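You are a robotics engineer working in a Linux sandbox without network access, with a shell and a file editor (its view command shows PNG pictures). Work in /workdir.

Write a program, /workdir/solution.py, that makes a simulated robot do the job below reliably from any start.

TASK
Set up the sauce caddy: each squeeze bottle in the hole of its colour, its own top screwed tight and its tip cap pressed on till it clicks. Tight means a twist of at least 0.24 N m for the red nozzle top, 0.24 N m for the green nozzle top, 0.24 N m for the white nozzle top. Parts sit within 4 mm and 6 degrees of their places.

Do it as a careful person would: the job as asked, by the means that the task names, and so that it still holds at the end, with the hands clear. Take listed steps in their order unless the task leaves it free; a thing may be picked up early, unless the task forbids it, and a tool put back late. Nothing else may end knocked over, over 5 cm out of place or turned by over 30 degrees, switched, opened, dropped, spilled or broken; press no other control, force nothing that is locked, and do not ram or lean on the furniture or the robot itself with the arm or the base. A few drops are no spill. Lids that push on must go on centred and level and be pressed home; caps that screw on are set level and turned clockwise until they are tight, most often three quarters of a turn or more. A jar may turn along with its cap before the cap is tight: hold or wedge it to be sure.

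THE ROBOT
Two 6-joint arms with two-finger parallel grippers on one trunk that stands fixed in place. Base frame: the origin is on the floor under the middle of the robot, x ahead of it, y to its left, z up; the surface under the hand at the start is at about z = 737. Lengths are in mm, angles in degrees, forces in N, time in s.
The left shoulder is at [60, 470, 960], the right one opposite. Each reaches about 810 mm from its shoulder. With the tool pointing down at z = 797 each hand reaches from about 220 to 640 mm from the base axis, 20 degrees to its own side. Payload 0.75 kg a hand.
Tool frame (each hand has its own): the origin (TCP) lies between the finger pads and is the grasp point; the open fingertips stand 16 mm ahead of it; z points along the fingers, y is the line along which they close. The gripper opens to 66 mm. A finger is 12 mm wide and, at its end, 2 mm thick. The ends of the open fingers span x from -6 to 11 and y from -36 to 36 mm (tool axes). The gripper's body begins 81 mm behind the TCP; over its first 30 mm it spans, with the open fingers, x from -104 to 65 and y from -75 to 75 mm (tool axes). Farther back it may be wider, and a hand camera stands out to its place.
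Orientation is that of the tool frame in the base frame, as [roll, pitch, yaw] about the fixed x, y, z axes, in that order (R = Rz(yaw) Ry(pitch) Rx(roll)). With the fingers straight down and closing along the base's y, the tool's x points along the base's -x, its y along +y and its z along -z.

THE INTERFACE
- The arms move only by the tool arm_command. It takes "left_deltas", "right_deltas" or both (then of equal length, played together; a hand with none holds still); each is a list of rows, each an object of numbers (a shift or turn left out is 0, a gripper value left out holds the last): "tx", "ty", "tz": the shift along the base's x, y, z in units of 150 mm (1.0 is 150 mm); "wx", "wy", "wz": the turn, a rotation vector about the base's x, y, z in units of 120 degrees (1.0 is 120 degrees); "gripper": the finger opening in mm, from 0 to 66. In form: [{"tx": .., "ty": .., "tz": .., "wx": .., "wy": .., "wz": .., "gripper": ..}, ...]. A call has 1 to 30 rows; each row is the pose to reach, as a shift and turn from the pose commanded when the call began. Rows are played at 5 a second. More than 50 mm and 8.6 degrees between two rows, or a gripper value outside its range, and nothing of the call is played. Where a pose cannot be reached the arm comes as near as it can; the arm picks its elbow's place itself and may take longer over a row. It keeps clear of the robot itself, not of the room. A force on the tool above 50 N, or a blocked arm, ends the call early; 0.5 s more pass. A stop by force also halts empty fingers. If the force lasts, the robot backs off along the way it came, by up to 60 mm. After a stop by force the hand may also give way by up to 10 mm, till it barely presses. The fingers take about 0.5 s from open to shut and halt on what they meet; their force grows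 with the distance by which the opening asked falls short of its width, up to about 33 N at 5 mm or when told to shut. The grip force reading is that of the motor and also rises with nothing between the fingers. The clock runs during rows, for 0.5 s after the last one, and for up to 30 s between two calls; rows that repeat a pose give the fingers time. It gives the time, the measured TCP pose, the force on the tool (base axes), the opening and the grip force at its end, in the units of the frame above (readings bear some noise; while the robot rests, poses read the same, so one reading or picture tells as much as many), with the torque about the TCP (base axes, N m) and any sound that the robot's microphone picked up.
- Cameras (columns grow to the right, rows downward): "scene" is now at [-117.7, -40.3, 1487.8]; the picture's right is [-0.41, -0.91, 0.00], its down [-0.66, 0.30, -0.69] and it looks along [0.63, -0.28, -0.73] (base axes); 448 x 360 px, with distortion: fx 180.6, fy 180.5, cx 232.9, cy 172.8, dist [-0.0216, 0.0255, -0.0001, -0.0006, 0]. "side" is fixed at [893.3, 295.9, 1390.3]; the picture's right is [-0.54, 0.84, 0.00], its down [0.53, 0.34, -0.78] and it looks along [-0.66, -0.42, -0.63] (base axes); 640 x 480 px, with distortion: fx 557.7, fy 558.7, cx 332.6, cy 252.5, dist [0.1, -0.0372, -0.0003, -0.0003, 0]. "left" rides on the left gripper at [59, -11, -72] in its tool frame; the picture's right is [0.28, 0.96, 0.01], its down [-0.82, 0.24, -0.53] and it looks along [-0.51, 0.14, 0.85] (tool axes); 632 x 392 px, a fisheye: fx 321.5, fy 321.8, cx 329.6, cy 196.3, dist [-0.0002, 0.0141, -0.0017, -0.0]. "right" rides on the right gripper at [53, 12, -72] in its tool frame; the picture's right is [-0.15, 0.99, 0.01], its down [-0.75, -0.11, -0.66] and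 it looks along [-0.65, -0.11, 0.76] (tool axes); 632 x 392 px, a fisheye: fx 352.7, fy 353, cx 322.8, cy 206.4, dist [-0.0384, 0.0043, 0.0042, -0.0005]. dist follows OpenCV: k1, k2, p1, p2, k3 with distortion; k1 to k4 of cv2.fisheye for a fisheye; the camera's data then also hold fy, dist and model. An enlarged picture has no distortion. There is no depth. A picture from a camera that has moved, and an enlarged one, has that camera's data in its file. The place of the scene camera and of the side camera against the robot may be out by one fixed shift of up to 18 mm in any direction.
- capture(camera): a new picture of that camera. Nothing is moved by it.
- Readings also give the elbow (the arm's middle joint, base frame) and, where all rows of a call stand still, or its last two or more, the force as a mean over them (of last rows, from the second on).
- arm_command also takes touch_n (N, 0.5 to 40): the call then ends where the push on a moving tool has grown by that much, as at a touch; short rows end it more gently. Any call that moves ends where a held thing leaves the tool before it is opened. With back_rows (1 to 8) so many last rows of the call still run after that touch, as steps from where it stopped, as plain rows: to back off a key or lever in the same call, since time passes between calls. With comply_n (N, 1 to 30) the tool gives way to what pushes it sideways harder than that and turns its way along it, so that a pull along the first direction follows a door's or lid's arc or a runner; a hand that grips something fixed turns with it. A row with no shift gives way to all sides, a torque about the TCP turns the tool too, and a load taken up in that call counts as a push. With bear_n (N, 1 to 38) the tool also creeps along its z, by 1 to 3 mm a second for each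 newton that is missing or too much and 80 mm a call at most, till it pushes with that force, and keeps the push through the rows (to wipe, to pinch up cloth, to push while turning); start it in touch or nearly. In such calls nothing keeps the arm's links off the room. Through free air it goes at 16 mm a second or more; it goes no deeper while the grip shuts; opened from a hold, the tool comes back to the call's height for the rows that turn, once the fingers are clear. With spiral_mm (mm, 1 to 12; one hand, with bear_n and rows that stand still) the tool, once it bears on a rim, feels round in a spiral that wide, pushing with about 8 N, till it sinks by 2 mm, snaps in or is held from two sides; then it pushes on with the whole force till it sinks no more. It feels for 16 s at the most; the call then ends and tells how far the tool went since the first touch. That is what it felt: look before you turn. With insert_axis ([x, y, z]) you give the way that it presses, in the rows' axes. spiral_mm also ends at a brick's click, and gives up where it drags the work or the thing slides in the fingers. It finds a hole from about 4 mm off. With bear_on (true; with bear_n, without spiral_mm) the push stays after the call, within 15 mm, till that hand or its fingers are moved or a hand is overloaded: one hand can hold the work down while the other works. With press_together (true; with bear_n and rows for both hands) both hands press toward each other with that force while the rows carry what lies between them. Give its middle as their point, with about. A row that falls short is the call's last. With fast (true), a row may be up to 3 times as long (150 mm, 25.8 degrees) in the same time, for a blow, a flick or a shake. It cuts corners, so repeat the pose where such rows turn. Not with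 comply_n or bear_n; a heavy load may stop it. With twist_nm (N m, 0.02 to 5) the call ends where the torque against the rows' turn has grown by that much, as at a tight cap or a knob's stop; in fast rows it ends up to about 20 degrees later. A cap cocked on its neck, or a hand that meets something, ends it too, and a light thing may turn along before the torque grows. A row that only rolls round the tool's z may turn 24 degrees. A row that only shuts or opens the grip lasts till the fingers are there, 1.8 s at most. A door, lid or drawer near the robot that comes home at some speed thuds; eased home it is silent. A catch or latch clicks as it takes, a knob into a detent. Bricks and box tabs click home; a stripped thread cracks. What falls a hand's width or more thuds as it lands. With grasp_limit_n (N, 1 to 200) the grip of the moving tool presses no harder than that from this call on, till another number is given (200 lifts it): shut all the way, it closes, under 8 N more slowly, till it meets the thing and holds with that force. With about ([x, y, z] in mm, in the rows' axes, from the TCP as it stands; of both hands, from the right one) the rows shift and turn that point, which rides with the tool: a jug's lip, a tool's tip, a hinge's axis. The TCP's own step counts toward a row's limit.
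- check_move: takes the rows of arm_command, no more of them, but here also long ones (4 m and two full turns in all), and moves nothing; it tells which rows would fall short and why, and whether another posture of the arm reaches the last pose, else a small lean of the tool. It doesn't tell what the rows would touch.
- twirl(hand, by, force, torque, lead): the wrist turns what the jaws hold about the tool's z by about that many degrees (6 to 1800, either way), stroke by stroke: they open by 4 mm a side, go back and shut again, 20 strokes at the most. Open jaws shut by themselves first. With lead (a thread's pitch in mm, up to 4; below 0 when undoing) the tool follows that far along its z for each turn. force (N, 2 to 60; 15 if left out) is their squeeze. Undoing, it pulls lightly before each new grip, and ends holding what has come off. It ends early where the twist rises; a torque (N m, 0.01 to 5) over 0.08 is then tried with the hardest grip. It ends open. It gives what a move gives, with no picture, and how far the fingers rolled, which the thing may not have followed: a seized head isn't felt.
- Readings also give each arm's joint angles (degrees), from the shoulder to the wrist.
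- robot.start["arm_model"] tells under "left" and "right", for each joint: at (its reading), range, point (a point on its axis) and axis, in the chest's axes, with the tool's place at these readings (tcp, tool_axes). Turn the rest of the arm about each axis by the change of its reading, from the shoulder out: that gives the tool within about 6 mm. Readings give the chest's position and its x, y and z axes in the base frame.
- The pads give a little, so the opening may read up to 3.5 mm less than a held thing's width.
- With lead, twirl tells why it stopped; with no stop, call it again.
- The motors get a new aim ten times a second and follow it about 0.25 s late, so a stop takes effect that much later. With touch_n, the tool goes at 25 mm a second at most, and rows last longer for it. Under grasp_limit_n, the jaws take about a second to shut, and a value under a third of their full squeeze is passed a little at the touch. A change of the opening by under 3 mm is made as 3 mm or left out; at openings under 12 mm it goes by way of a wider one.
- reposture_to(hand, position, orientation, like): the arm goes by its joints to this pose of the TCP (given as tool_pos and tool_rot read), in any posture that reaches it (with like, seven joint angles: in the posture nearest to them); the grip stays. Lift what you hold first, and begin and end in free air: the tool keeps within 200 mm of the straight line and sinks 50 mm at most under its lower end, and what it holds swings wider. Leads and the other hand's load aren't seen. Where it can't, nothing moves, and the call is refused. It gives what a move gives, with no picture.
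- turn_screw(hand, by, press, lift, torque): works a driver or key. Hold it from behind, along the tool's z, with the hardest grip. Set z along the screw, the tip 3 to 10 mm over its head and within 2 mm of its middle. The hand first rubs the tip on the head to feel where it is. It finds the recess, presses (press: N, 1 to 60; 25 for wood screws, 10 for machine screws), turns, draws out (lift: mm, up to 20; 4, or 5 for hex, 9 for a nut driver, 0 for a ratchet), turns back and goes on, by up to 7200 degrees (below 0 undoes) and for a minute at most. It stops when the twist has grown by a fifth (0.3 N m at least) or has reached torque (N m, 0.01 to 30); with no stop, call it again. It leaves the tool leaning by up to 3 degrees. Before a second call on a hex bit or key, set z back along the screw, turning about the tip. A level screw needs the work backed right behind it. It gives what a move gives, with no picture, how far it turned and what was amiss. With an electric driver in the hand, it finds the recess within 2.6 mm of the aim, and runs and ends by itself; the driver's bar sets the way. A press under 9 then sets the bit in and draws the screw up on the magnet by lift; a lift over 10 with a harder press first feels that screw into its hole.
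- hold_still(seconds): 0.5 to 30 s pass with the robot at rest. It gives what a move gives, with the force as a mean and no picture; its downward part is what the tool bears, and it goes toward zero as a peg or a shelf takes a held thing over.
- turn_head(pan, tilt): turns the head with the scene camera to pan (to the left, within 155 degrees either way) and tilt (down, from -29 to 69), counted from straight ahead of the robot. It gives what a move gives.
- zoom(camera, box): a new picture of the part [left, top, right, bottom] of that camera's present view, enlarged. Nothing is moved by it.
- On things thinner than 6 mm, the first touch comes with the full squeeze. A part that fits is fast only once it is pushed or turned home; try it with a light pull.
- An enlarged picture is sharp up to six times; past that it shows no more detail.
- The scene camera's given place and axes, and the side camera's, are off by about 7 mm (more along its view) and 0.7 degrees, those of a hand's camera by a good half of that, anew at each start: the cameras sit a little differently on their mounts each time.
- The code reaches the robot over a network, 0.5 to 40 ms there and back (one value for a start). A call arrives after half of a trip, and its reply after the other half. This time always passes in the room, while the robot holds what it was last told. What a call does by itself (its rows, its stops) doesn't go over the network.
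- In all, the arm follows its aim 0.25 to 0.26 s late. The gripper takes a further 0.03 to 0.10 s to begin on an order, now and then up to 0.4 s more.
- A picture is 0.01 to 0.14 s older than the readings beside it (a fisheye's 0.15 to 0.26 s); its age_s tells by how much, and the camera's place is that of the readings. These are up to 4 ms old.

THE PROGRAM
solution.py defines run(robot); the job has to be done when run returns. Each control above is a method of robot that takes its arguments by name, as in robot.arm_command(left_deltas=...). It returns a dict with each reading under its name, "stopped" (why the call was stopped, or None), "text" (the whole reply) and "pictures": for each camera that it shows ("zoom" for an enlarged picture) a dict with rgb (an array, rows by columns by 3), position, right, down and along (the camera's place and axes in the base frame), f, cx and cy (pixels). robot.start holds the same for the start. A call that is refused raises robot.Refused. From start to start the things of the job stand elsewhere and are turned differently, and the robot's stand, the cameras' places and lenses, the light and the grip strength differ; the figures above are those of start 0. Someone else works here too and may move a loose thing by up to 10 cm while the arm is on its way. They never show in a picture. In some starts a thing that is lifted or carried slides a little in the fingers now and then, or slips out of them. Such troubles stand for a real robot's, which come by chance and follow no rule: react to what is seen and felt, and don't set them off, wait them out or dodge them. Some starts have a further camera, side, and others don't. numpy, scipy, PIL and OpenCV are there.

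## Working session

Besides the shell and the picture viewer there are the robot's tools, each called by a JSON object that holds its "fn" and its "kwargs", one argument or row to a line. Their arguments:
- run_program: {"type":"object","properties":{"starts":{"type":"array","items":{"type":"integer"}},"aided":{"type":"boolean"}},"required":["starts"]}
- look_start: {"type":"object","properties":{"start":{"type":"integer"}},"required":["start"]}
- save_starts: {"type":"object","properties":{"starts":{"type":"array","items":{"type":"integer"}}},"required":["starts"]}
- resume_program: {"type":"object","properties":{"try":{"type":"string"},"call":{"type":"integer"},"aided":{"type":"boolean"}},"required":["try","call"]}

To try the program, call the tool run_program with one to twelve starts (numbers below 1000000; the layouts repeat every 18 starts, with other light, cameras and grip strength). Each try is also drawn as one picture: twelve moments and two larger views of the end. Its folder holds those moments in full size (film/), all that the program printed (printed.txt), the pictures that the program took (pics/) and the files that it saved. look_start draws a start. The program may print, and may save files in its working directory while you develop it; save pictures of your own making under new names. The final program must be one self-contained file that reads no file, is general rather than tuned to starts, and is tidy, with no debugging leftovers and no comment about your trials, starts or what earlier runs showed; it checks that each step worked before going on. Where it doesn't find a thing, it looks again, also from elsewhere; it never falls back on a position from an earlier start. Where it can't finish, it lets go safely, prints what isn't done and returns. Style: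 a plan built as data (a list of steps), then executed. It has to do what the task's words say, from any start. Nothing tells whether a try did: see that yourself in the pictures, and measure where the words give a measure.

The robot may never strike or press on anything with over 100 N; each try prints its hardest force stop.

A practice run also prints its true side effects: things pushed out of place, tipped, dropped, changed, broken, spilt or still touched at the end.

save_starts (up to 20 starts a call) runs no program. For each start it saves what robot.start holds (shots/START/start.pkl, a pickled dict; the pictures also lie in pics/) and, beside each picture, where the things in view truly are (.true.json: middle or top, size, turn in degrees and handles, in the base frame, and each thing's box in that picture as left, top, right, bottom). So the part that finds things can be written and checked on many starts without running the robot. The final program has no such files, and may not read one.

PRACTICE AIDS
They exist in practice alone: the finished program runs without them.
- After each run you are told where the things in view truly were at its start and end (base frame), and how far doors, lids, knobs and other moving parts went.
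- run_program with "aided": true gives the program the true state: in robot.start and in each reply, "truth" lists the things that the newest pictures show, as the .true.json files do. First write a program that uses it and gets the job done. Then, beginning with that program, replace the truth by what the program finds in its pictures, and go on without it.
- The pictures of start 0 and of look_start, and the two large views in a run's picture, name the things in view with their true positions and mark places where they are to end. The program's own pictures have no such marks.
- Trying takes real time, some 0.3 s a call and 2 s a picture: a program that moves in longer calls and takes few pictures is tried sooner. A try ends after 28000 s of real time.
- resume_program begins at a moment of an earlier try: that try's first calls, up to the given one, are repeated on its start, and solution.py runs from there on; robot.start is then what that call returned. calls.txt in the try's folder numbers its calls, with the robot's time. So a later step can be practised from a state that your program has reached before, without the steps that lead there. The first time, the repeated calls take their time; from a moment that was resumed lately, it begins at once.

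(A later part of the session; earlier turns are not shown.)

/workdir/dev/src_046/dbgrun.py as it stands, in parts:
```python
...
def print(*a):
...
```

{"fn": "run_program", "kwargs": {
  "starts": [90,91,92,93,94,95,98,99,102,103,104,105]
}}

```text
start 90: the program ran to its end; ended at 1575 s after 1139 calls; force stops 0; side effects: none; picture: runs/046_start90/film.png
truly, at the start (base frame, mm): wooden sauce caddy middle [468.0, -115.0, 780.0], turned -99.0 degrees; red squeeze bottle middle [530.0, 109.0, 813.0], turned -104.0 degrees; green squeeze bottle middle [370.0, 162.0, 813.0], turned -96.0 degrees; white squeeze bottle middle [612.0, 82.0, 813.0], turned 138.0 degrees; red nozzle top middle [350.0, -72.0, 770.0], turned -143.0 degrees; red tip cap middle [408.0, -294.0, 754.0], turned 54.0 degrees; green nozzle top middle [391.0, -493.0, 770.0], turned -129.0 degrees; green tip cap middle [321.0, -468.0, 754.0], turned 103.0 degrees; white nozzle top middle [266.0, -218.0, 770.0], turned 95.0 degrees; white tip cap middle [297.0, -342.0, 754.0], turned 141.0 degrees; yellow drying board middle [415.0, -99.0, 742.0], turned -104.0 degrees; sauce caddy leaflet middle [680.0, -240.0, 869.0], turned -104.0 degrees
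truly, at the end (base frame, mm): wooden sauce caddy middle [468.0, -120.0, 780.0], turned -100.0 degrees; red squeeze bottle middle [492.0, -42.0, 821.0], turned -100.0 degrees; green squeeze bottle middle [479.0, -122.0, 821.0], turned -138.0 degrees; white squeeze bottle middle [465.0, -202.0, 821.0], turned 81.0 degrees; red nozzle top middle [492.0, -42.0, 897.0], turned 92.0 degrees; red tip cap middle [492.0, -42.0, 919.0], turned -16.0 degrees; green nozzle top middle [479.0, -122.0, 897.0], turned 82.0 degrees; green tip cap middle [479.0, -122.0, 919.0], turned -122.0 degrees; white nozzle top middle [465.0, -202.0, 897.0], turned -98.0 degrees; white tip cap middle [465.0, -202.0, 919.0], turned -119.0 degrees
learn how the arms truly stand
get the red parts clear of the caddy
get the green parts clear of the caddy
get the white parts clear of the caddy
prepare the green top and cap
stand the green bottle at a work place
hold the green bottle
set the green top on
screw the green top tight
set the green cap on
hold the green bottle
press the green cap home
put the green bottle into its hole
stand the red bottle at a work place
hold the red bottle
set the red top on
screw the red top tight
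set the red cap on
press the red cap home
put the red bottle into its hole
prepare the white top and cap
stand the white bottle at a work place
hold the white bottle
set the white top on
screw the white top tight
set the white cap on
press the white cap home
put the white bottle into its hole
clear the hands and look the work over
all three bottles stand in the caddy, closed and capped

start 91: the program ran to its end; ended at 1510 s after 1141 calls; force stops 0; side effects: none; picture: runs/046_start91/film.png
truly, at the start (base frame, mm): wooden sauce caddy middle [532.0, 32.0, 780.0], turned -107.0 degrees; red squeeze bottle middle [445.0, 402.0, 813.0], turned -144.0 degrees; green squeeze bottle middle [620.0, 261.0, 813.0], turned -2.0 degrees; white squeeze bottle middle [370.0, 118.0, 813.0], turned 8.0 degrees; red nozzle top middle [316.0, -344.0, 771.0], turned -127.0 degrees; red tip cap middle [444.0, -285.0, 754.0], turned 3.0 degrees; green nozzle top middle [378.0, -3.0, 771.0], turned -90.0 degrees; green tip cap middle [343.0, -176.0, 754.0], turned 180.0 degrees; white nozzle top middle [626.0, -207.0, 766.0], turned -131.0 degrees; white tip cap middle [505.0, -247.0, 754.0], turned -1.0 degrees; yellow drying board middle [467.0, 31.0, 742.0], turned -93.0 degrees
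truly, at the end (base frame, mm): wooden sauce caddy middle [531.0, 33.0, 780.0], turned -107.0 degrees; red squeeze bottle middle [565.0, 108.0, 821.0], turned -112.0 degrees; green squeeze bottle middle [541.0, 29.0, 821.0], turned -18.0 degrees; white squeeze bottle middle [518.0, -49.0, 821.0], turned -69.0 degrees; red nozzle top middle [565.0, 108.0, 898.0], turned 75.0 degrees; red tip cap middle [565.0, 108.0, 920.0], turned -40.0 degrees; green nozzle top middle [541.0, 29.0, 898.0], turned 117.0 degrees; green tip cap middle [541.0, 29.0, 920.0], turned -119.0 degrees; white nozzle top middle [518.0, -49.0, 898.0], turned 24.0 degrees; white tip cap middle [518.0, -49.0, 920.0], turned -77.0 degrees
learn how the arms truly stand
get the red parts clear of the caddy
get the green parts clear of the caddy
get the white parts clear of the caddy
prepare the green top and cap
stand the green bottle at a work place
hold the green bottle
set the green top on
screw the green top tight
set the green cap on
press the green cap home
put the green bottle into its hole
prepare the red top and cap
stand the red bottle at a work place
hold the red bottle
set the red top on
screw the red top tight
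set the red cap on
press the red cap home
put the red bottle into its hole
prepare the white top and cap
stand the white bottle at a work place
hold the white bottle
set the white top on
screw the white top tight
set the white cap on
press the white cap home
put the white bottle into its hole
clear the hands and look the work over
all three bottles stand in the caddy, closed and capped

start 92: the program ran to its end; ended at 1501 s after 1088 calls; force stops 0; side effects: none; picture: runs/046_start92/film.png
truly, at the start (base frame, mm): wooden sauce caddy middle [522.0, 67.0, 792.0], turned -75.0 degrees; red squeeze bottle middle [306.0, 217.0, 825.0], turned -26.0 degrees; green squeeze bottle middle [317.0, 90.0, 825.0], turned -19.0 degrees; white squeeze bottle middle [512.0, 408.0, 825.0], turned 81.0 degrees; red nozzle top middle [360.0, -93.0, 782.0], turned 86.0 degrees; red tip cap middle [370.0, -283.0, 766.0], turned -129.0 degrees; green nozzle top middle [355.0, -16.0, 782.0], turned 112.0 degrees; green tip cap middle [550.0, -124.0, 766.0], turned 104.0 degrees; white nozzle top middle [567.0, -294.0, 782.0], turned 47.0 degrees; white tip cap middle [578.0, -162.0, 766.0], turned 96.0 degrees; yellow drying board middle [447.0, 93.0, 754.0], turned -87.0 degrees
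truly, at the end (base frame, mm): wooden sauce caddy middle [521.0, 69.0, 792.0], turned -76.0 degrees; red squeeze bottle middle [511.0, 150.0, 833.0], turned 26.0 degrees; green squeeze bottle middle [531.0, 70.0, 833.0], turned 30.0 degrees; white squeeze bottle middle [552.0, -6.0, 833.0], turned 7.0 degrees; red nozzle top middle [511.0, 150.0, 910.0], turned -69.0 degrees; red tip cap middle [511.0, 150.0, 932.0], turned -98.0 degrees; green nozzle top middle [531.0, 70.0, 910.0], turned -30.0 degrees; green tip cap middle [531.0, 70.0, 932.0], turned 159.0 degrees; white nozzle top middle [552.0, -6.0, 910.0], turned -124.0 degrees; white tip cap middle [552.0, -6.0, 932.0], turned -71.0 degrees
learn how the arms truly stand
find the white parts
get the red parts clear of the caddy
get the green parts clear of the caddy
get the white parts clear of the caddy
prepare the green top and cap
stand the green bottle at a work place
hold the green bottle
set the green top on
screw the green top tight
set the green cap on
press the green cap home
put the green bottle into its hole
prepare the red top and cap
stand the red bottle at a work place
hold the red bottle
set the red top on
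screw the red top tight
set the red cap on
press the red cap home
put the red bottle into its hole
prepare the white top and cap
stand the white bottle at a work place
hold the white bottle
set the white top on
screw the white top tight
set the white cap on
press the white cap home
put the white bottle into its hole
clear the hands and look the work over
all three bottles stand in the caddy, closed and capped

start 93: the program ran to its end; ended at 1525 s after 1147 calls; force stops 0; side effects: none; picture: runs/046_start93/film.png
truly, at the start (base frame, mm): wooden sauce caddy middle [563.0, -18.0, 780.0], turned -90.0 degrees; red squeeze bottle middle [365.0, 23.0, 813.0], turned -132.0 degrees; green squeeze bottle middle [382.0, 320.0, 813.0], turned -135.0 degrees; white squeeze bottle middle [390.0, 134.0, 813.0], turned 5.0 degrees; red nozzle top middle [593.0, -296.0, 770.0], turned -13.0 degrees; red tip cap middle [583.0, -428.0, 754.0], turned 102.0 degrees; green nozzle top middle [387.0, -88.0, 770.0], turned 163.0 degrees; green tip cap middle [488.0, -280.0, 754.0], turned 121.0 degrees; white nozzle top middle [418.0, -221.0, 770.0], turned 10.0 degrees; white tip cap middle [360.0, -380.0, 754.0], turned 137.0 degrees; yellow drying board middle [491.0, -42.0, 742.0], turned -90.0 degrees
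truly, at the end (base frame, mm): wooden sauce caddy middle [563.0, -16.0, 780.0], turned -90.0 degrees; red squeeze bottle middle [574.0, 66.0, 821.0], turned -117.0 degrees; green squeeze bottle middle [574.0, -17.0, 821.0], turned -161.0 degrees; white squeeze bottle middle [574.0, -97.0, 821.0], turned -7.0 degrees; red nozzle top middle [574.0, 66.0, 897.0], turned -160.0 degrees; red tip cap middle [574.0, 66.0, 919.0], turned -59.0 degrees; green nozzle top middle [574.0, -17.0, 897.0], turned -12.0 degrees; green tip cap middle [574.0, -17.0, 919.0], turned -121.0 degrees; white nozzle top middle [574.0, -97.0, 897.0], turned -134.0 degrees; white tip cap middle [574.0, -97.0, 919.0], turned -117.0 degrees
learn how the arms truly stand
get the red parts clear of the caddy
get the green parts clear of the caddy
get the white parts clear of the caddy
prepare the green top and cap
stand the green bottle at a work place
hold the green bottle
set the green top on
screw the green top tight
set the green cap on
press the green cap home
put the green bottle into its hole
prepare the red top and cap
stand the red bottle at a work place
hold the red bottle
set the red top on
screw the red top tight
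set the red cap on
press the red cap home
put the red bottle into its hole
prepare the white top and cap
stand the white bottle at a work place
hold the white bottle
set the white top on
screw the white top tight
set the white cap on
press the white cap home
put the white bottle into its hole
clear the hands and look the work over
all three bottles stand in the caddy, closed and capped

start 94: the program ran to its end; ended at 1979 s after 1354 calls; force stops 0; side effects: none; picture: runs/046_start94/film.png
truly, at the start (base frame, mm): wooden sauce caddy middle [453.0, 301.0, 776.0], turned -72.0 degrees; red squeeze bottle middle [318.0, 264.0, 809.0], turned 78.0 degrees; green squeeze bottle middle [238.0, 263.0, 809.0], turned -121.0 degrees; white squeeze bottle middle [307.0, 153.0, 809.0], turned -131.0 degrees; red nozzle top middle [301.0, 22.0, 767.0], turned 93.0 degrees; red tip cap middle [606.0, -274.0, 750.0], turned -74.0 degrees; green nozzle top middle [385.0, -238.0, 767.0], turned -41.0 degrees; green tip cap middle [344.0, -218.0, 750.0], turned 87.0 degrees; white nozzle top middle [577.0, -127.0, 767.0], turned -153.0 degrees; white tip cap middle [305.0, -90.0, 750.0], turned -92.0 degrees; yellow drying board middle [418.0, 55.0, 738.0], turned -80.0 degrees; sauce caddy leaflet middle [708.0, 105.0, 866.0], turned -84.0 degrees
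truly, at the end (base frame, mm): wooden sauce caddy middle [444.0, 304.0, 776.0], turned -70.0 degrees; red squeeze bottle middle [427.0, 385.0, 817.0], turned 74.0 degrees; green squeeze bottle middle [454.0, 308.0, 817.0], turned -91.0 degrees; white squeeze bottle middle [483.0, 229.0, 817.0], turned 90.0 degrees; red nozzle top middle [427.0, 385.0, 894.0], turned -60.0 degrees; red tip cap middle [427.0, 385.0, 916.0], turned 11.0 degrees; green nozzle top middle [454.0, 308.0, 894.0], turned -163.0 degrees; green tip cap middle [454.0, 308.0, 916.0], turned -2.0 degrees; white nozzle top middle [483.0, 229.0, 894.0], turned 155.0 degrees; white tip cap middle [483.0, 229.0, 916.0], turned 6.0 degrees
truly, parts that move: brown carton back bottom flap turns from 90 (shut) to 0 (open) degrees: 0 at the start, 0 to 0 on the way, 0 at the end
learn how the arms truly stand
find the green parts
get the red parts clear of the caddy
get the green parts clear of the caddy
get the white parts clear of the caddy
prepare the green top and cap
stand the green bottle at a work place
hold the green bottle
set the green top on
trouble: the green top doesn't go onto the green bottle
stand the green bottle at a work place
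hold the green bottle
set the green top on
screw the green top tight
set the green cap on
press the green cap home
put the green bottle into its hole
prepare the red top and cap
stand the red bottle at a work place
hold the red bottle
set the red top on
screw the red top tight
set the red cap on
press the red cap home
put the red bottle into its hole
prepare the white top and cap
stand the white bottle at a work place
hold the white bottle
set the white top on
screw the white top tight
set the white cap on
press the white cap home
put the white bottle into its hole
clear the hands and look the work over
all three bottles stand in the caddy, closed and capped

start 95: the program ran to its end; ended at 1726 s after 1234 calls; force stops 0; side effects: none; picture: runs/046_start95/film.png
truly, at the start (base frame, mm): wooden sauce caddy middle [537.0, 62.0, 782.0], turned -58.0 degrees; red squeeze bottle middle [509.0, 282.0, 815.0], turned 155.0 degrees; green squeeze bottle middle [312.0, 218.0, 815.0], turned -120.0 degrees; white squeeze bottle middle [368.0, 137.0, 815.0], turned 25.0 degrees; red nozzle top middle [420.0, -152.0, 772.0], turned 1.0 degrees; red tip cap middle [358.0, -44.0, 756.0], turned 168.0 degrees; green nozzle top middle [508.0, -262.0, 772.0], turned -116.0 degrees; green tip cap middle [687.0, -239.0, 756.0], turned -105.0 degrees; white nozzle top middle [407.0, 46.0, 772.0], turned -170.0 degrees; white tip cap middle [672.0, -205.0, 756.0], turned -139.0 degrees; yellow drying board middle [486.0, 52.0, 744.0], turned -77.0 degrees; sauce caddy leaflet middle [776.0, 22.0, 872.0], turned -76.0 degrees
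truly, at the end (base frame, mm): wooden sauce caddy middle [532.0, 64.0, 782.0], turned -58.0 degrees; red squeeze bottle middle [499.0, 138.0, 823.0], turned 75.0 degrees; green squeeze bottle middle [538.0, 70.0, 823.0], turned -102.0 degrees; white squeeze bottle middle [584.0, 2.0, 823.0], turned -52.0 degrees; red nozzle top middle [499.0, 138.0, 900.0], turned 167.0 degrees; red tip cap middle [499.0, 138.0, 922.0], turned -110.0 degrees; green nozzle top middle [538.0, 70.0, 900.0], turned 113.0 degrees; green tip cap middle [538.0, 70.0, 922.0], turned -90.0 degrees; white nozzle top middle [584.0, 2.0, 900.0], turned -112.0 degrees; white tip cap middle [584.0, 2.0, 922.0], turned 144.0 degrees
learn how the arms truly stand
get the red parts clear of the caddy
get the green parts clear of the caddy
get the white parts clear of the caddy
prepare the green top and cap
stand the green bottle at a work place
hold the green bottle
set the green top on
screw the green top tight
set the green cap on
press the green cap home
put the green bottle into its hole
prepare the red top and cap
stand the red bottle at a work place
hold the red bottle
set the red top on
screw the red top tight
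set the red cap on
press the red cap home
put the red bottle into its hole
prepare the white top and cap
stand the white bottle at a work place
hold the white bottle
set the white top on
screw the white top tight
set the white cap on
press the white cap home
put the white bottle into its hole
clear the hands and look the work over
all three bottles stand in the caddy, closed and capped

start 98: the program ran to its end; ended at 1886 s after 1303 calls; force stops 0; side effects: none; picture: runs/046_start98/film.png
truly, at the start (base frame, mm): wooden sauce caddy middle [501.0, 45.0, 783.0], turned -94.0 degrees; red squeeze bottle middle [321.0, 226.0, 816.0], turned 90.0 degrees; green squeeze bottle middle [387.0, 314.0, 816.0], turned -123.0 degrees; white squeeze bottle middle [353.0, 392.0, 816.0], turned -141.0 degrees; red nozzle top middle [306.0, -30.0, 773.0], turned -25.0 degrees; red tip cap middle [525.0, -140.0, 757.0], turned -144.0 degrees; green nozzle top middle [463.0, -195.0, 773.0], turned 0.0 degrees; green tip cap middle [540.0, -203.0, 757.0], turned 164.0 degrees; white nozzle top middle [292.0, 84.0, 773.0], turned 124.0 degrees; white tip cap middle [492.0, -286.0, 757.0], turned 106.0 degrees; yellow drying board middle [412.0, 69.0, 745.0], turned -89.0 degrees
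truly, at the end (base frame, mm): wooden sauce caddy middle [499.0, 47.0, 783.0], turned -95.0 degrees; red squeeze bottle middle [514.0, 128.0, 824.0], turned 138.0 degrees; green squeeze bottle middle [510.0, 44.0, 824.0], turned -79.0 degrees; white squeeze bottle middle [502.0, -36.0, 824.0], turned 138.0 degrees; red nozzle top middle [514.0, 128.0, 900.0], turned 148.0 degrees; red tip cap middle [514.0, 128.0, 922.0], turned -118.0 degrees; green nozzle top middle [510.0, 44.0, 900.0], turned -151.0 degrees; green tip cap middle [510.0, 44.0, 922.0], turned -105.0 degrees; white nozzle top middle [502.0, -36.0, 900.0], turned -45.0 degrees; white tip cap middle [502.0, -36.0, 922.0], turned -80.0 degrees
learn how the arms truly stand
get the red parts clear of the caddy
get the green parts clear of the caddy
get the white parts clear of the caddy
stand the green bottle at a work place
hold the green bottle
set the green top on
screw the green top tight
set the green cap on
trouble: the green cap is not where it should be
prepare the green top and cap
stand the green bottle at a work place
hold the green bottle
set the green cap on
press the green cap home
put the green bottle into its hole
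stand the red bottle at a work place
hold the red bottle
set the red top on
screw the red top tight
set the red cap on
press the red cap home
put the red bottle into its hole
trouble: the left arm was held up on its way
put the red bottle into its hole
prepare the white top and cap
stand the white bottle at a work place
hold the white bottle
set the white top on
screw the white top tight
set the white cap on
press the white cap home
put the white bottle into its hole
clear the hands and look the work over
all three bottles stand in the caddy, closed and capped

start 99: the program ran to its end; ended at 1849 s after 1238 calls; force stops 0; side effects: none; picture: runs/046_start99/film.png
truly, at the start (base frame, mm): wooden sauce caddy middle [505.0, 67.0, 778.0], turned 91.0 degrees; red squeeze bottle middle [471.0, 459.0, 811.0], turned -159.0 degrees; green squeeze bottle middle [576.0, 328.0, 811.0], turned -51.0 degrees; white squeeze bottle middle [384.0, 181.0, 811.0], turned 55.0 degrees; red nozzle top middle [327.0, -104.0, 768.0], turned -77.0 degrees; red tip cap middle [362.0, 23.0, 752.0], turned -18.0 degrees; green nozzle top middle [407.0, -301.0, 768.0], turned 77.0 degrees; green tip cap middle [339.0, -264.0, 752.0], turned -102.0 degrees; white nozzle top middle [375.0, 65.0, 768.0], turned 8.0 degrees; white tip cap middle [547.0, -262.0, 752.0], turned -73.0 degrees; yellow drying board middle [450.0, 102.0, 740.0], turned -89.0 degrees; sauce caddy leaflet middle [744.0, 178.0, 867.0], turned -94.0 degrees
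truly, at the end (base frame, mm): wooden sauce caddy middle [503.0, 68.0, 778.0], turned 91.0 degrees; red squeeze bottle middle [495.0, -13.0, 819.0], turned 74.0 degrees; green squeeze bottle middle [492.0, 68.0, 819.0], turned -142.0 degrees; white squeeze bottle middle [493.0, 148.0, 819.0], turned 70.0 degrees; red nozzle top middle [495.0, -13.0, 895.0], turned 23.0 degrees; red tip cap middle [495.0, -13.0, 917.0], turned -28.0 degrees; green nozzle top middle [492.0, 68.0, 895.0], turned -79.0 degrees; green tip cap middle [492.0, 68.0, 917.0], turned -23.0 degrees; white nozzle top middle [493.0, 148.0, 895.0], turned 153.0 degrees; white tip cap middle [493.0, 148.0, 917.0], turned 12.0 degrees
learn how the arms truly stand
find the white parts
get the red parts clear of the caddy
get the green parts clear of the caddy
get the white parts clear of the caddy
prepare the green top and cap
stand the green bottle at a work place
hold the green bottle
set the green top on
screw the green top tight
set the green cap on
trouble: the green cap is not where it should be
prepare the green top and cap
stand the green bottle at a work place
hold the green bottle
set the green cap on
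press the green cap home
put the green bottle into its hole
prepare the red top and cap
stand the red bottle at a work place
hold the red bottle
set the red top on
trouble: the red top has slipped
stand the red bottle at a work place
hold the red bottle
set the red top on
screw the red top tight
set the red cap on
press the red cap home
put the red bottle into its hole
prepare the white top and cap
stand the white bottle at a work place
hold the white bottle
set the white top on
screw the white top tight
set the white cap on
press the white cap home
put the white bottle into its hole
clear the hands and look the work over
all three bottles stand in the caddy, closed and capped

start 102: the program ran to its end; ended at 1546 s after 1113 calls; force stops 0; side effects: none; picture: runs/046_start102/film.png
truly, at the start (base frame, mm): wooden sauce caddy middle [528.0, 75.0, 776.0], turned -77.0 degrees; red squeeze bottle middle [360.0, 171.0, 809.0], turned 30.0 degrees; green squeeze bottle middle [492.0, 341.0, 809.0], turned -10.0 degrees; white squeeze bottle middle [328.0, 365.0, 809.0], turned -141.0 degrees; red nozzle top middle [318.0, 39.0, 767.0], turned -155.0 degrees; red tip cap middle [337.0, -12.0, 750.0], turned -44.0 degrees; green nozzle top middle [358.0, -103.0, 767.0], turned 118.0 degrees; green tip cap middle [465.0, -250.0, 750.0], turned -106.0 degrees; white nozzle top middle [401.0, -193.0, 767.0], turned -179.0 degrees; white tip cap middle [578.0, -224.0, 750.0], turned 9.0 degrees; yellow drying board middle [439.0, 76.0, 738.0], turned -83.0 degrees
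truly, at the end (base frame, mm): wooden sauce caddy middle [527.0, 74.0, 776.0], turned -78.0 degrees; red squeeze bottle middle [521.0, 156.0, 817.0], turned 65.0 degrees; green squeeze bottle middle [538.0, 76.0, 817.0], turned -66.0 degrees; white squeeze bottle middle [556.0, -2.0, 817.0], turned 138.0 degrees; red nozzle top middle [521.0, 156.0, 894.0], turned 40.0 degrees; red tip cap middle [521.0, 156.0, 916.0], turned -17.0 degrees; green nozzle top middle [538.0, 76.0, 894.0], turned -69.0 degrees; green tip cap middle [538.0, 76.0, 916.0], turned -126.0 degrees; white nozzle top middle [556.0, -2.0, 894.0], turned -12.0 degrees; white tip cap middle [556.0, -2.0, 916.0], turned -79.0 degrees
learn how the arms truly stand
find the white parts
get the red parts clear of the caddy
get the green parts clear of the caddy
get the white parts clear of the caddy
prepare the green top and cap
stand the green bottle at a work place
hold the green bottle
set the green top on
screw the green top tight
set the green cap on
press the green cap home
put the green bottle into its hole
prepare the red top and cap
stand the red bottle at a work place
hold the red bottle
set the red top on
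screw the red top tight
set the red cap on
press the red cap home
put the red bottle into its hole
prepare the white top and cap
stand the white bottle at a work place
hold the white bottle
set the white top on
screw the white top tight
set the white cap on
press the white cap home
put the white bottle into its hole
clear the hands and look the work over
all three bottles stand in the caddy, closed and capped

start 103: the program ran to its end; ended at 1558 s after 1153 calls; force stops 0; side effects: none; picture: runs/046_start103/film.png
truly, at the start (base frame, mm): wooden sauce caddy middle [557.0, 0.0, 776.0], turned -109.0 degrees; red squeeze bottle middle [646.0, 223.0, 809.0], turned 160.0 degrees; green squeeze bottle middle [356.0, 38.0, 809.0], turned 29.0 degrees; white squeeze bottle middle [401.0, 334.0, 809.0], turned 166.0 degrees; red nozzle top middle [471.0, -223.0, 767.0], turned -167.0 degrees; red tip cap middle [470.0, -304.0, 750.0], turned 33.0 degrees; green nozzle top middle [552.0, -376.0, 767.0], turned 168.0 degrees; white nozzle top middle [366.0, -84.0, 767.0], turned -44.0 degrees; white tip cap middle [513.0, -313.0, 750.0], turned -133.0 degrees; yellow drying board middle [486.0, 15.0, 738.0], turned -98.0 degrees
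truly, at the end (base frame, mm): wooden sauce caddy middle [556.0, 1.0, 776.0], turned -109.0 degrees; red squeeze bottle middle [592.0, 75.0, 817.0], turned 147.0 degrees; green squeeze bottle middle [565.0, -2.0, 817.0], turned 77.0 degrees; white squeeze bottle middle [538.0, -79.0, 817.0], turned 16.0 degrees; red nozzle top middle [592.0, 75.0, 894.0], turned 63.0 degrees; red tip cap middle [592.0, 75.0, 916.0], turned -11.0 degrees; green nozzle top middle [565.0, -2.0, 894.0], turned 61.0 degrees; white nozzle top middle [538.0, -79.0, 894.0], turned 120.0 degrees; white tip cap middle [538.0, -79.0, 916.0], turned -155.0 degrees
learn how the arms truly stand
get the red parts clear of the caddy
get the green parts clear of the caddy
get the white parts clear of the caddy
prepare the green top and cap
stand the green bottle at a work place
hold the green bottle
set the green top on
screw the green top tight
set the green cap on
hold the green bottle
press the green cap home
put the green bottle into its hole
prepare the red top and cap
stand the red bottle at a work place
hold the red bottle
set the red top on
screw the red top tight
set the red cap on
press the red cap home
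put the red bottle into its hole
prepare the white top and cap
stand the white bottle at a work place
hold the white bottle
set the white top on
screw the white top tight
set the white cap on
press the white cap home
put the white bottle into its hole
clear the hands and look the work over
all three bottles stand in the caddy, closed and capped

start 104: the program ran to its end; ended at 1703 s after 1176 calls; force stops 3, the hardest at 50 N; side effects: none; picture: runs/046_start104/film.png
truly, at the start (base frame, mm): wooden sauce caddy middle [533.0, -21.0, 773.0], turned 108.0 degrees; red squeeze bottle middle [343.0, 221.0, 806.0], turned 30.0 degrees; green squeeze bottle middle [378.0, 324.0, 806.0], turned 163.0 degrees; white squeeze bottle middle [464.0, 240.0, 806.0], turned -165.0 degrees; red nozzle top middle [373.0, 101.0, 764.0], turned -111.0 degrees; red tip cap middle [548.0, -296.0, 747.0], turned 160.0 degrees; green nozzle top middle [446.0, -265.0, 764.0], turned -41.0 degrees; green tip cap middle [625.0, -316.0, 747.0], turned 34.0 degrees; white nozzle top middle [441.0, -25.0, 764.0], turned 149.0 degrees; white tip cap middle [328.0, -68.0, 747.0], turned 55.0 degrees; yellow drying board middle [456.0, 24.0, 735.0], turned -79.0 degrees
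truly, at the end (base frame, mm): wooden sauce caddy middle [531.0, -22.0, 773.0], turned 104.0 degrees; red squeeze bottle middle [543.0, -102.0, 814.0], turned -34.0 degrees; green squeeze bottle middle [520.0, -27.0, 814.0], turned 147.0 degrees; white squeeze bottle middle [503.0, 54.0, 814.0], turned 179.0 degrees; red nozzle top middle [543.0, -102.0, 891.0], turned 90.0 degrees; red tip cap middle [543.0, -102.0, 913.0], turned -74.0 degrees; green nozzle top middle [520.0, -27.0, 891.0], turned 163.0 degrees; green tip cap middle [520.0, -27.0, 913.0], turned -33.0 degrees; white nozzle top middle [503.0, 54.0, 891.0], turned -60.0 degrees; white tip cap middle [503.0, 54.0, 913.0], turned -59.0 degrees
learn how the arms truly stand
get the red parts clear of the caddy
get the green parts clear of the caddy
get the white parts clear of the caddy
prepare the green top and cap
stand the green bottle at a work place
hold the green bottle
trouble: the green bottle can't be held where it stands
stand the green bottle at a work place
hold the green bottle
set the green top on
screw the green top tight
set the green cap on
press the green cap home
put the green bottle into its hole
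prepare the red top and cap
stand the red bottle at a work place
trouble: the red top is not where it should be
prepare the red top and cap
stand the red bottle at a work place
hold the red bottle
set the red top on
screw the red top tight
set the red cap on
press the red cap home
put the red bottle into its hole
stand the white bottle at a work place
hold the white bottle
set the white top on
screw the white top tight
set the white cap on
press the white cap home
put the white bottle into its hole
clear the hands and look the work over
all three bottles stand in the caddy, closed and capped

start 105: the program ran to its end; ended at 1529 s after 1121 calls; force stops 0; side effects: none; picture: runs/046_start105/film.png
truly, at the start (base frame, mm): wooden sauce caddy middle [512.0, -155.0, 782.0], turned -98.0 degrees; red squeeze bottle middle [480.0, 181.0, 815.0], turned -6.0 degrees; green squeeze bottle middle [575.0, 83.0, 815.0], turned 66.0 degrees; white squeeze bottle middle [372.0, 118.0, 815.0], turned 128.0 degrees; red nozzle top middle [257.0, -399.0, 773.0], turned -101.0 degrees; red tip cap middle [495.0, -424.0, 756.0], turned 32.0 degrees; green nozzle top middle [328.0, -43.0, 773.0], turned 7.0 degrees; green tip cap middle [394.0, -286.0, 756.0], turned -31.0 degrees; white nozzle top middle [334.0, -172.0, 773.0], turned -137.0 degrees; white tip cap middle [243.0, -336.0, 756.0], turned -109.0 degrees; yellow drying board middle [428.0, -117.0, 744.0], turned -102.0 degrees; sauce caddy leaflet middle [691.0, -230.0, 872.0], turned -101.0 degrees
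truly, at the end (base frame, mm): wooden sauce caddy middle [508.0, -161.0, 782.0], turned -99.0 degrees; red squeeze bottle middle [531.0, -82.0, 823.0], turned 36.0 degrees; green squeeze bottle middle [518.0, -162.0, 823.0], turned 5.0 degrees; white squeeze bottle middle [507.0, -243.0, 823.0], turned 68.0 degrees; red nozzle top middle [531.0, -82.0, 900.0], turned 138.0 degrees; red tip cap middle [531.0, -82.0, 922.0], turned 7.0 degrees; green nozzle top middle [518.0, -162.0, 900.0], turned 159.0 degrees; green tip cap middle [518.0, -162.0, 922.0], turned -100.0 degrees; white nozzle top middle [507.0, -243.0, 900.0], turned 26.0 degrees; white tip cap middle [507.0, -243.0, 922.0], turned 167.0 degrees
learn how the arms truly stand
get the red parts clear of the caddy
get the green parts clear of the caddy
get the white parts clear of the caddy
trouble: the white top is not where it should be
get the white parts clear of the caddy
stand the green bottle at a work place
hold the green bottle
set the green top on
screw the green top tight
set the green cap on
press the green cap home
put the green bottle into its hole
prepare the red top and cap
stand the red bottle at a work place
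hold the red bottle
set the red top on
screw the red top tight
hold the red bottle
set the red cap on
press the red cap home
put the red bottle into its hole
prepare the white top and cap
stand the white bottle at a work place
hold the white bottle
set the white top on
screw the white top tight
set the white cap on
press the white cap home
put the white bottle into its hole
clear the hands and look the work over
all three bottles stand in the caddy, closed and capped
```

```bash
cd /workdir && cmp solution.py dev/solution_046.py && echo same; cat dev/ends.py; timeout 200 python3 dev/ends.py 46; ls runs/046_start104; head -3 runs/046_start104/calls.txt; grep -n -i -E "stop|force" runs/046_start104/calls.txt | head -20 | cut -c1-260
```

```text
same
"""ends.py RUN : crops of the last scene zooms round the caddy, one per start -> /tmp/m.png"""
import sys,glob,json,re; exec(open('/workdir/dev/util.py').read())
ims=[]
for d in sorted(glob.glob(f'/workdir/runs/{int(sys.argv[1]):03d}_start*'),key=lambda d:int(d.split('start')[-1])):
    fs=sorted(glob.glob(d+'/pics/*_zoom.png'),key=lambda f:int(os.path.basename(f).split('_')[0]))[-6:]
    tiles=[]
    for f in fs:
        j=json.load(open(f[:-3]+'json')); j['rgb']=cv2.imread(f)[...,::-1].copy(); tiles.append(View(j))
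    v=View.stitched(tiles)
    g=cv2.GaussianBlur(v.colour('green'),(0,0),9)*cv2.dilate(cv2.GaussianBlur(v.colour('red'),(0,0),9),np.ones((61,161)))
    y,x=np.unravel_index(g.argmax(),g.shape); y=max(y,130); x=max(x,170)
    ims.append(label(np.ascontiguousarray(v.rgb[y-130:y+130,x-170:x+170,::-1]),d.split('/')[-1]))
sheet(ims,4,380,'/tmp/m.png')
calls.txt
film
film.png
pics
printed.txt
solution.py
1 3.8 s arm_command
2 8.9 s arm_command
3 10.0 s turn_head
```

View /tmp/m.png

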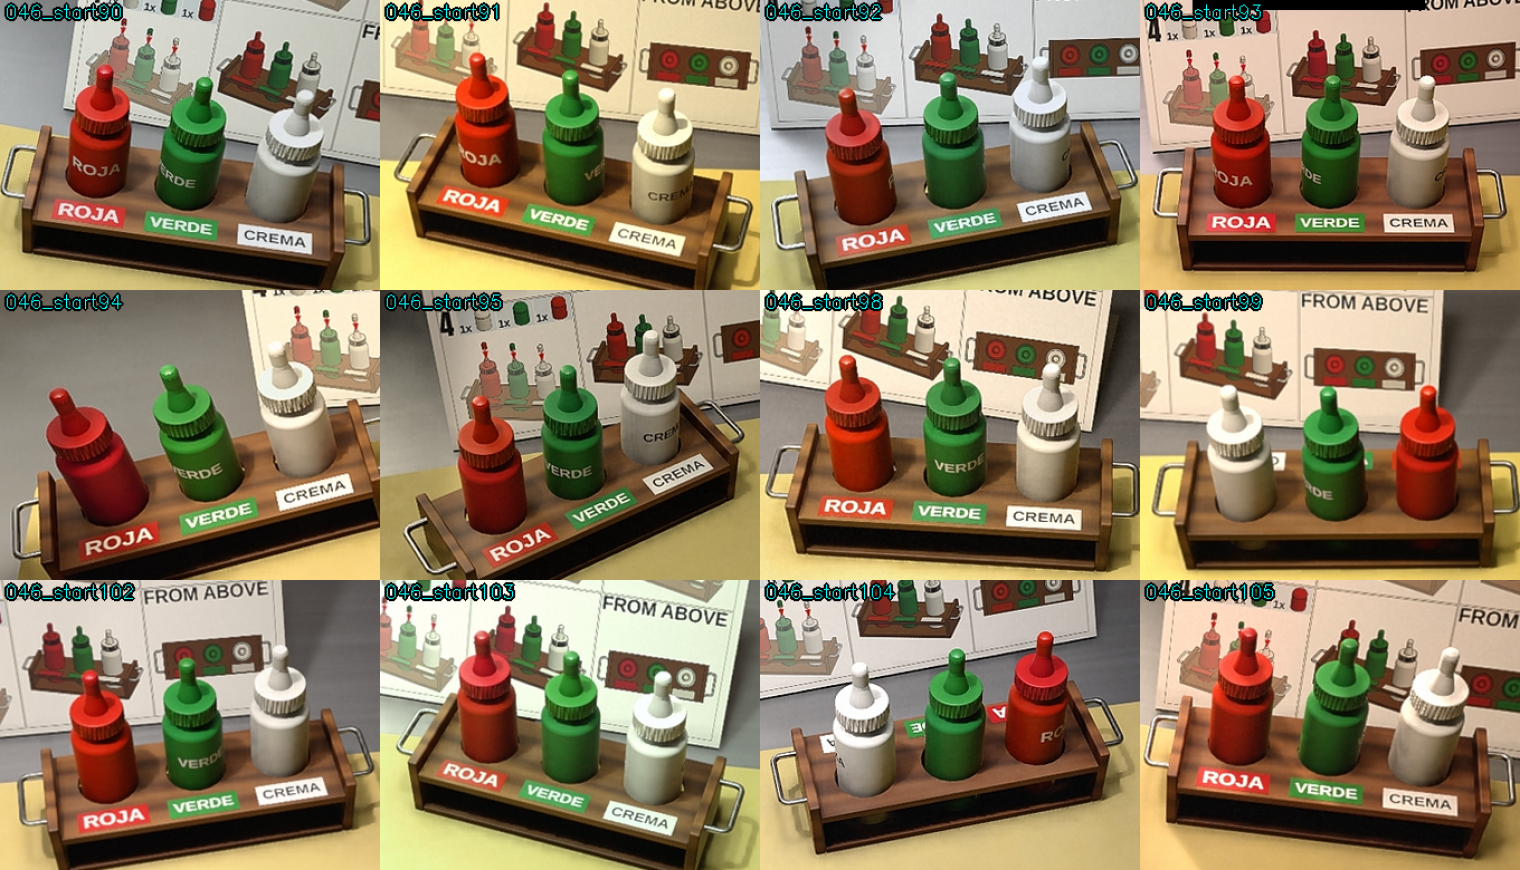

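```bash
cd /workdir; python3 - <<'E'
import re
for s in (104,93):
    L=[l.split() for l in open(f'runs/046_start{s}/calls.txt')]
    t=[0]+[float(l[1]) for l in L]; d=[round(b-a,1) for a,b in zip(t,t[1:])]
    i=0
    print('start',s)
    while i<len(L):
        j=i
        while j<len(L) and L[j][3]=='arm_command' and 0.85<=d[j]<=1.0: j+=1
        if 4<=j-i<=19: print('  calls',i+1,j,'t',t[i],'n',j-i,'before',d[i-3:i],'after',[(L[k][3][:3],d[k]) for k in range(j,j+5)])
        i=j+1
E
cat dev/src/60_rig.py | sed -n 1,200p | grep -n -E "stopped|held up" ; grep -n "held up" -B22 -A6 dev/src/[67]0*.py | cut -d- -f3- | cut -c1-130
```

```text
start 104
  calls 819 822 t 1198.6 n 4 before [1.9, 1.1, 1.6] after [('arm', 1.2), ('arm', 1.7), ('arm', 1.1), ('zoo', 0.1), ('zoo', 0.5)]
  calls 1102 1116 t 1599.0 n 15 before [1.6, 1.5, 1.2] after [('arm', 1.2), ('arm', 1.7), ('arm', 1.1), ('zoo', 0.1), ('zoo', 0.5)]
start 93
  calls 420 425 t 552.3 n 6 before [1.6, 1.5, 1.1] after [('arm', 1.1), ('arm', 1.7), ('arm', 1.1), ('zoo', 0.0), ('zoo', 0.5)]
  calls 768 776 t 1000.1 n 9 before [1.5, 1.8, 1.1] after [('arm', 1.1), ('arm', 1.7), ('arm', 1.4), ('zoo', 0.0), ('zoo', 0.5)]
  calls 1074 1082 t 1417.0 n 9 before [1.1, 1.1, 1.2] after [('arm', 1.2), ('arm', 1.7), ('arm', 1.1), ('zoo', 0.0), ('zoo', 0.6)]
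106:        if reply["stopped"]:
126:            if reply["stopped"]:
        best = -math.inf, None
        for vias in ways:
            path = [start]
            for q in [bent(via, via[4]) for via in np.clip(vias, low, high)] + [goal]:
                path += self.sweep(arm, path[-1], q)
            tcp = arm.links(path)[2][0]
            needed = np.minimum(wanted, np.minimum(*[end - 3 + 0.15 * np.linalg.norm(tcp - tcp[i], axis=1)
                                                     for end, i in zip(ends, (0, -1))]))
            spare = ((self.room(arm, path, solids, load=load) - needed) / np.maximum(needed, 6)).min()
            best = max(best, (spare, path), key=lambda item: item[0])
            if spare >= 0:
                break
        if best[0] < -0.5:
            raise Trouble(f"the {arm.side} arm finds no clear way")
        return best[1]

    def travel(self, arm, goal):
        for i, (_, piece) in enumerate(groupby(self.route(arm, goal), lambda q: q[4] > 0)):
            piece = [q for q in piece if abs(q[4]) > 10]
            if i:
                self.swivel(arm, piece[0])
            if piece and (self.follow(arm, piece)["stopped"] or np.abs(self.posture(arm) - piece[-1]).max() > 20):
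dev/src/70_plan.py:138:                raise Trouble(f"the {arm.side} arm was held up on its way")
        if norm(self.pose(arm).p - arm.tool(goal).p) > 5:
            self.follow(arm, [goal])

    def parked(self, arm):
        return np.abs(self.posture(arm) - self.home[arm]).max() < 10
```

```bash
cd /workdir && dev/build.sh dbg && sed -n 85,175p dev/src/60_rig.py
```

```text
2531 solution.py
        lever = lever @ stacked(*[self.pose(thing.parent).R.T] * 2)
        self.belief.loosen(thing, lever @ np.diag(np.square(np.r_[np.ones(3) * shift, np.ones(3) * tilt])) @ lever.T)

    # moving

    def call(self, control, **arguments):
        reply = getattr(self.robot, control)(**arguments)
        self.clicks += any(sound in str(reply.get("heard")) for sound in ("snap", "click"))
        for arm in self.arms:
            before = arm.q
            arm.read(reply)
            self.belief.fade((arm, "play"), np.exp(-np.abs(arm.q - before) / 3), self.JOINT_PLAY)
        return reply

    def command(self, arm, steps, opening=None, **options):
        """Plays rows, each a shift and turn from the present aim."""
        rows = [dict(zip(("tx", "ty", "tz", "wx", "wy", "wz"), map(float, step / np.repeat([150, 120], 3))))
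                for step in steps]
        if opening is not None:
            rows[0]["gripper"] = float(opening)
        reply = self.call("arm_command", **{arm.side + "_deltas": rows}, **options)
        if reply["stopped"]:
            arm.lead = arm.softness(arm.q)[0]
        return reply

    def grip(self, arm, opening, **options):
        return self.command(arm, np.zeros((2, 6)), opening, **options)

    def follow(self, arm, path, **options):
        """Takes the arm through true postures; gives the last reply."""
        aims = arm.aims([q - self.error(arm) for q in path])
        start, poses = arm.tool(aims[0]), []
        for a, b in zip(aims, aims[1:]):
            gap = arm.tool(a).gap(arm.tool(b))
            count = int(max(norm(gap[:3]) / 42, norm(gap[3:]) / 7.5)) + 1
            poses += [arm.tool(q) for q in np.linspace(a, b, count + 1)[1:]]
        poses.append(poses[-1])
        before = arm.q
        for mark in range(0, len(poses), 30):
            reply = self.command(arm, [start.gap(pose) for pose in poses[mark:mark + 30]], **options)
            start = poses[mark:mark + 30][-1]
            if reply["stopped"]:
                return reply
        arm.note_move(before, aims[-1])
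        return reply

    def swivel(self, arm, posture):
        """Goes to a near posture joint by joint, as the wrist must to pass its straight position."""
        before, aim = arm.q, arm.aims([posture - self.error(arm)])[-1]
        self.call("reposture_to", hand=arm.side, position=list(arm.tool(aim).p), orientation=to_angles(arm.tool(aim).R),
                  like=list(np.insert(aim * arm.signs, 2, 0)))
        arm.note_move(before, aim)

    def line(self, arm, start, pose, step=8.0):
        """Postures along the straight way from a posture to a pose, or None if the arm can't go there."""
        here, path = arm.tool(start), [start]
        gap = here.gap(pose)
        count = int(max(norm(gap[:3]) / step, norm(gap[3:]) * 4 / step)) + 1
        for share in np.arange(1, count + 1) / count:
            q = arm.nearest(here.nudged(share * gap), path[-1])
            if q is None or np.abs(q - path[-1]).max() > 12 + step:
                return None
            path.append(q)
        return path[1:]

    def glide(self, arm, pose, step=8.0, **options):
        path = self.line(arm, self.posture(arm), pose, step)
        if path is None:
            raise Trouble(f"the {arm.side} arm can't reach that far")
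        return self.follow(arm, path, **options)

    def trace(self, arm, poses):
        """Takes the tool through poses that lie close together, one a row."""
        path = [self.posture(arm)]
        for pose in poses:
            path += self.line(arm, path[-1], pose) or [None]
            if path[-1] is None:
                raise Trouble(f"the {arm.side} arm can't reach that far")
        return self.follow(arm, path[1:])

    def settle(self, arm, pose, across, along, tilt, axis=None, point=(0, 0, 0), tries=6):
        """Brings a point of the tool to within some slack of its goal, moving only the joints that help.

        The slack grows with each try, and has doubled after `tries`."""
        axis = pose.axis if axis is None else axis
        weigh = stacked(stretched(across ** -0.5, along ** -0.5, axis), stretched(tilt ** -0.5, 0.6, axis))
        for done in range(2 * tries + 1):
            q = self.posture(arm)
            miss = weigh @ (arm.tool(q) @ Pose(point)).gap(pose @ Pose(point))
            if norm(miss) < 1 + (done / tries) ** 3 or done == 2 * tries:
                return norm(miss)
```

{"fn": "run_program", "kwargs": {
  "starts": [104,98,94],
  "aided": true
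}}

```text
start 104: the program ran to its end; ended at 1739 s after 1224 calls; force stops 0; side effects: none; picture: runs/047_start104/film.png
truly, at the start (base frame, mm): wooden sauce caddy middle [533.0, -21.0, 773.0], turned 108.0 degrees; red squeeze bottle middle [343.0, 221.0, 806.0], turned 30.0 degrees; green squeeze bottle middle [378.0, 324.0, 806.0], turned 163.0 degrees; white squeeze bottle middle [464.0, 240.0, 806.0], turned -165.0 degrees; red nozzle top middle [373.0, 101.0, 764.0], turned -111.0 degrees; red tip cap middle [548.0, -296.0, 747.0], turned 160.0 degrees; green nozzle top middle [446.0, -265.0, 764.0], turned -41.0 degrees; green tip cap middle [625.0, -316.0, 747.0], turned 34.0 degrees; white nozzle top middle [441.0, -25.0, 764.0], turned 149.0 degrees; white tip cap middle [328.0, -68.0, 747.0], turned 55.0 degrees; yellow drying board middle [456.0, 24.0, 735.0], turned -79.0 degrees
truly, at the end (base frame, mm): wooden sauce caddy middle [531.0, -22.0, 773.0], turned 107.0 degrees; red squeeze bottle middle [547.0, -102.0, 814.0], turned -150.0 degrees; green squeeze bottle middle [522.0, -26.0, 814.0], turned 162.0 degrees; white squeeze bottle middle [499.0, 53.0, 814.0], turned -178.0 degrees; red nozzle top middle [547.0, -102.0, 891.0], turned 8.0 degrees; red tip cap middle [547.0, -102.0, 913.0], turned 157.0 degrees; green nozzle top middle [522.0, -26.0, 891.0], turned -177.0 degrees; green tip cap middle [522.0, -26.0, 913.0], turned -61.0 degrees; white nozzle top middle [499.0, 53.0, 891.0], turned -63.0 degrees; white tip cap middle [499.0, 53.0, 913.0], turned -74.0 degrees
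#115 t186 trouble: the green bottle can't be held where it stands
#148 t237 trouble: the green top is not where it should be
#1224 t1738 all three bottles stand in the caddy, closed and capped

start 98: the program ran to its end; ended at 1816 s after 1255 calls; force stops 0; side effects: none; picture: runs/047_start98/film.png
truly, at the start (base frame, mm): wooden sauce caddy middle [501.0, 45.0, 783.0], turned -94.0 degrees; red squeeze bottle middle [321.0, 226.0, 816.0], turned 90.0 degrees; green squeeze bottle middle [387.0, 314.0, 816.0], turned -123.0 degrees; white squeeze bottle middle [353.0, 392.0, 816.0], turned -141.0 degrees; red nozzle top middle [306.0, -30.0, 773.0], turned -25.0 degrees; red tip cap middle [525.0, -140.0, 757.0], turned -144.0 degrees; green nozzle top middle [463.0, -195.0, 773.0], turned 0.0 degrees; green tip cap middle [540.0, -203.0, 757.0], turned 164.0 degrees; white nozzle top middle [292.0, 84.0, 773.0], turned 124.0 degrees; white tip cap middle [492.0, -286.0, 757.0], turned 106.0 degrees; yellow drying board middle [412.0, 69.0, 745.0], turned -89.0 degrees
truly, at the end (base frame, mm): wooden sauce caddy middle [497.0, 48.0, 783.0], turned -95.0 degrees; red squeeze bottle middle [516.0, 127.0, 824.0], turned -168.0 degrees; green squeeze bottle middle [508.0, 46.0, 824.0], turned -62.0 degrees; white squeeze bottle middle [500.0, -34.0, 824.0], turned 122.0 degrees; red nozzle top middle [516.0, 127.0, 900.0], turned 159.0 degrees; red tip cap middle [516.0, 127.0, 922.0], turned -95.0 degrees; green nozzle top middle [508.0, 46.0, 900.0], turned -141.0 degrees; green tip cap middle [508.0, 46.0, 922.0], turned -38.0 degrees; white nozzle top middle [500.0, -34.0, 900.0], turned -95.0 degrees; white tip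 cap middle [500.0, -34.0, 922.0], turned -109.0 degrees
#1085 t1558 trouble: the white cap is not where it should be
#1255 t1815 all three bottles stand in the caddy, closed and capped

start 94: the program ran to its end; ended at 2159 s after 1462 calls; force stops 0; side effects: none; picture: runs/047_start94/film.png
truly, at the start (base frame, mm): wooden sauce caddy middle [453.0, 301.0, 776.0], turned -72.0 degrees; red squeeze bottle middle [318.0, 264.0, 809.0], turned 78.0 degrees; green squeeze bottle middle [238.0, 263.0, 809.0], turned -121.0 degrees; white squeeze bottle middle [307.0, 153.0, 809.0], turned -131.0 degrees; red nozzle top middle [301.0, 22.0, 767.0], turned 93.0 degrees; red tip cap middle [606.0, -274.0, 750.0], turned -74.0 degrees; green nozzle top middle [385.0, -238.0, 767.0], turned -41.0 degrees; green tip cap middle [344.0, -218.0, 750.0], turned 87.0 degrees; white nozzle top middle [577.0, -127.0, 767.0], turned -153.0 degrees; white tip cap middle [305.0, -90.0, 750.0], turned -92.0 degrees; yellow drying board middle [418.0, 55.0, 738.0], turned -80.0 degrees; sauce caddy leaflet middle [708.0, 105.0, 866.0], turned -84.0 degrees
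truly, at the end (base frame, mm): wooden sauce caddy middle [452.0, 301.0, 776.0], turned -72.0 degrees; red squeeze bottle middle [436.0, 381.0, 817.0], turned 99.0 degrees; green squeeze bottle middle [463.0, 304.0, 817.0], turned -94.0 degrees; white squeeze bottle middle [489.0, 226.0, 817.0], turned -84.0 degrees; red nozzle top middle [436.0, 381.0, 894.0], turned -39.0 degrees; red tip cap middle [436.0, 381.0, 916.0], turned -42.0 degrees; green nozzle top middle [463.0, 304.0, 894.0], turned -114.0 degrees; green tip cap middle [463.0, 304.0, 916.0], turned 26.0 degrees; white nozzle top middle [489.0, 226.0, 894.0], turned 91.0 degrees; white tip cap middle [489.0, 226.0, 916.0], turned -77.0 degrees
truly, parts that move: brown carton back bottom flap turns from 90 (shut) to 0 (open) degrees: 0 at the start, 0 to 0 on the way, 0 at the end
#196 t362 trouble: the white bottle is not rightly between the fingers
#381 t682 trouble: the green top doesn't go onto the green bottle
#507 t851 trouble: the green top doesn't go onto the green bottle
#1462 t2158 all three bottles stand in the caddy, closed and capped
```

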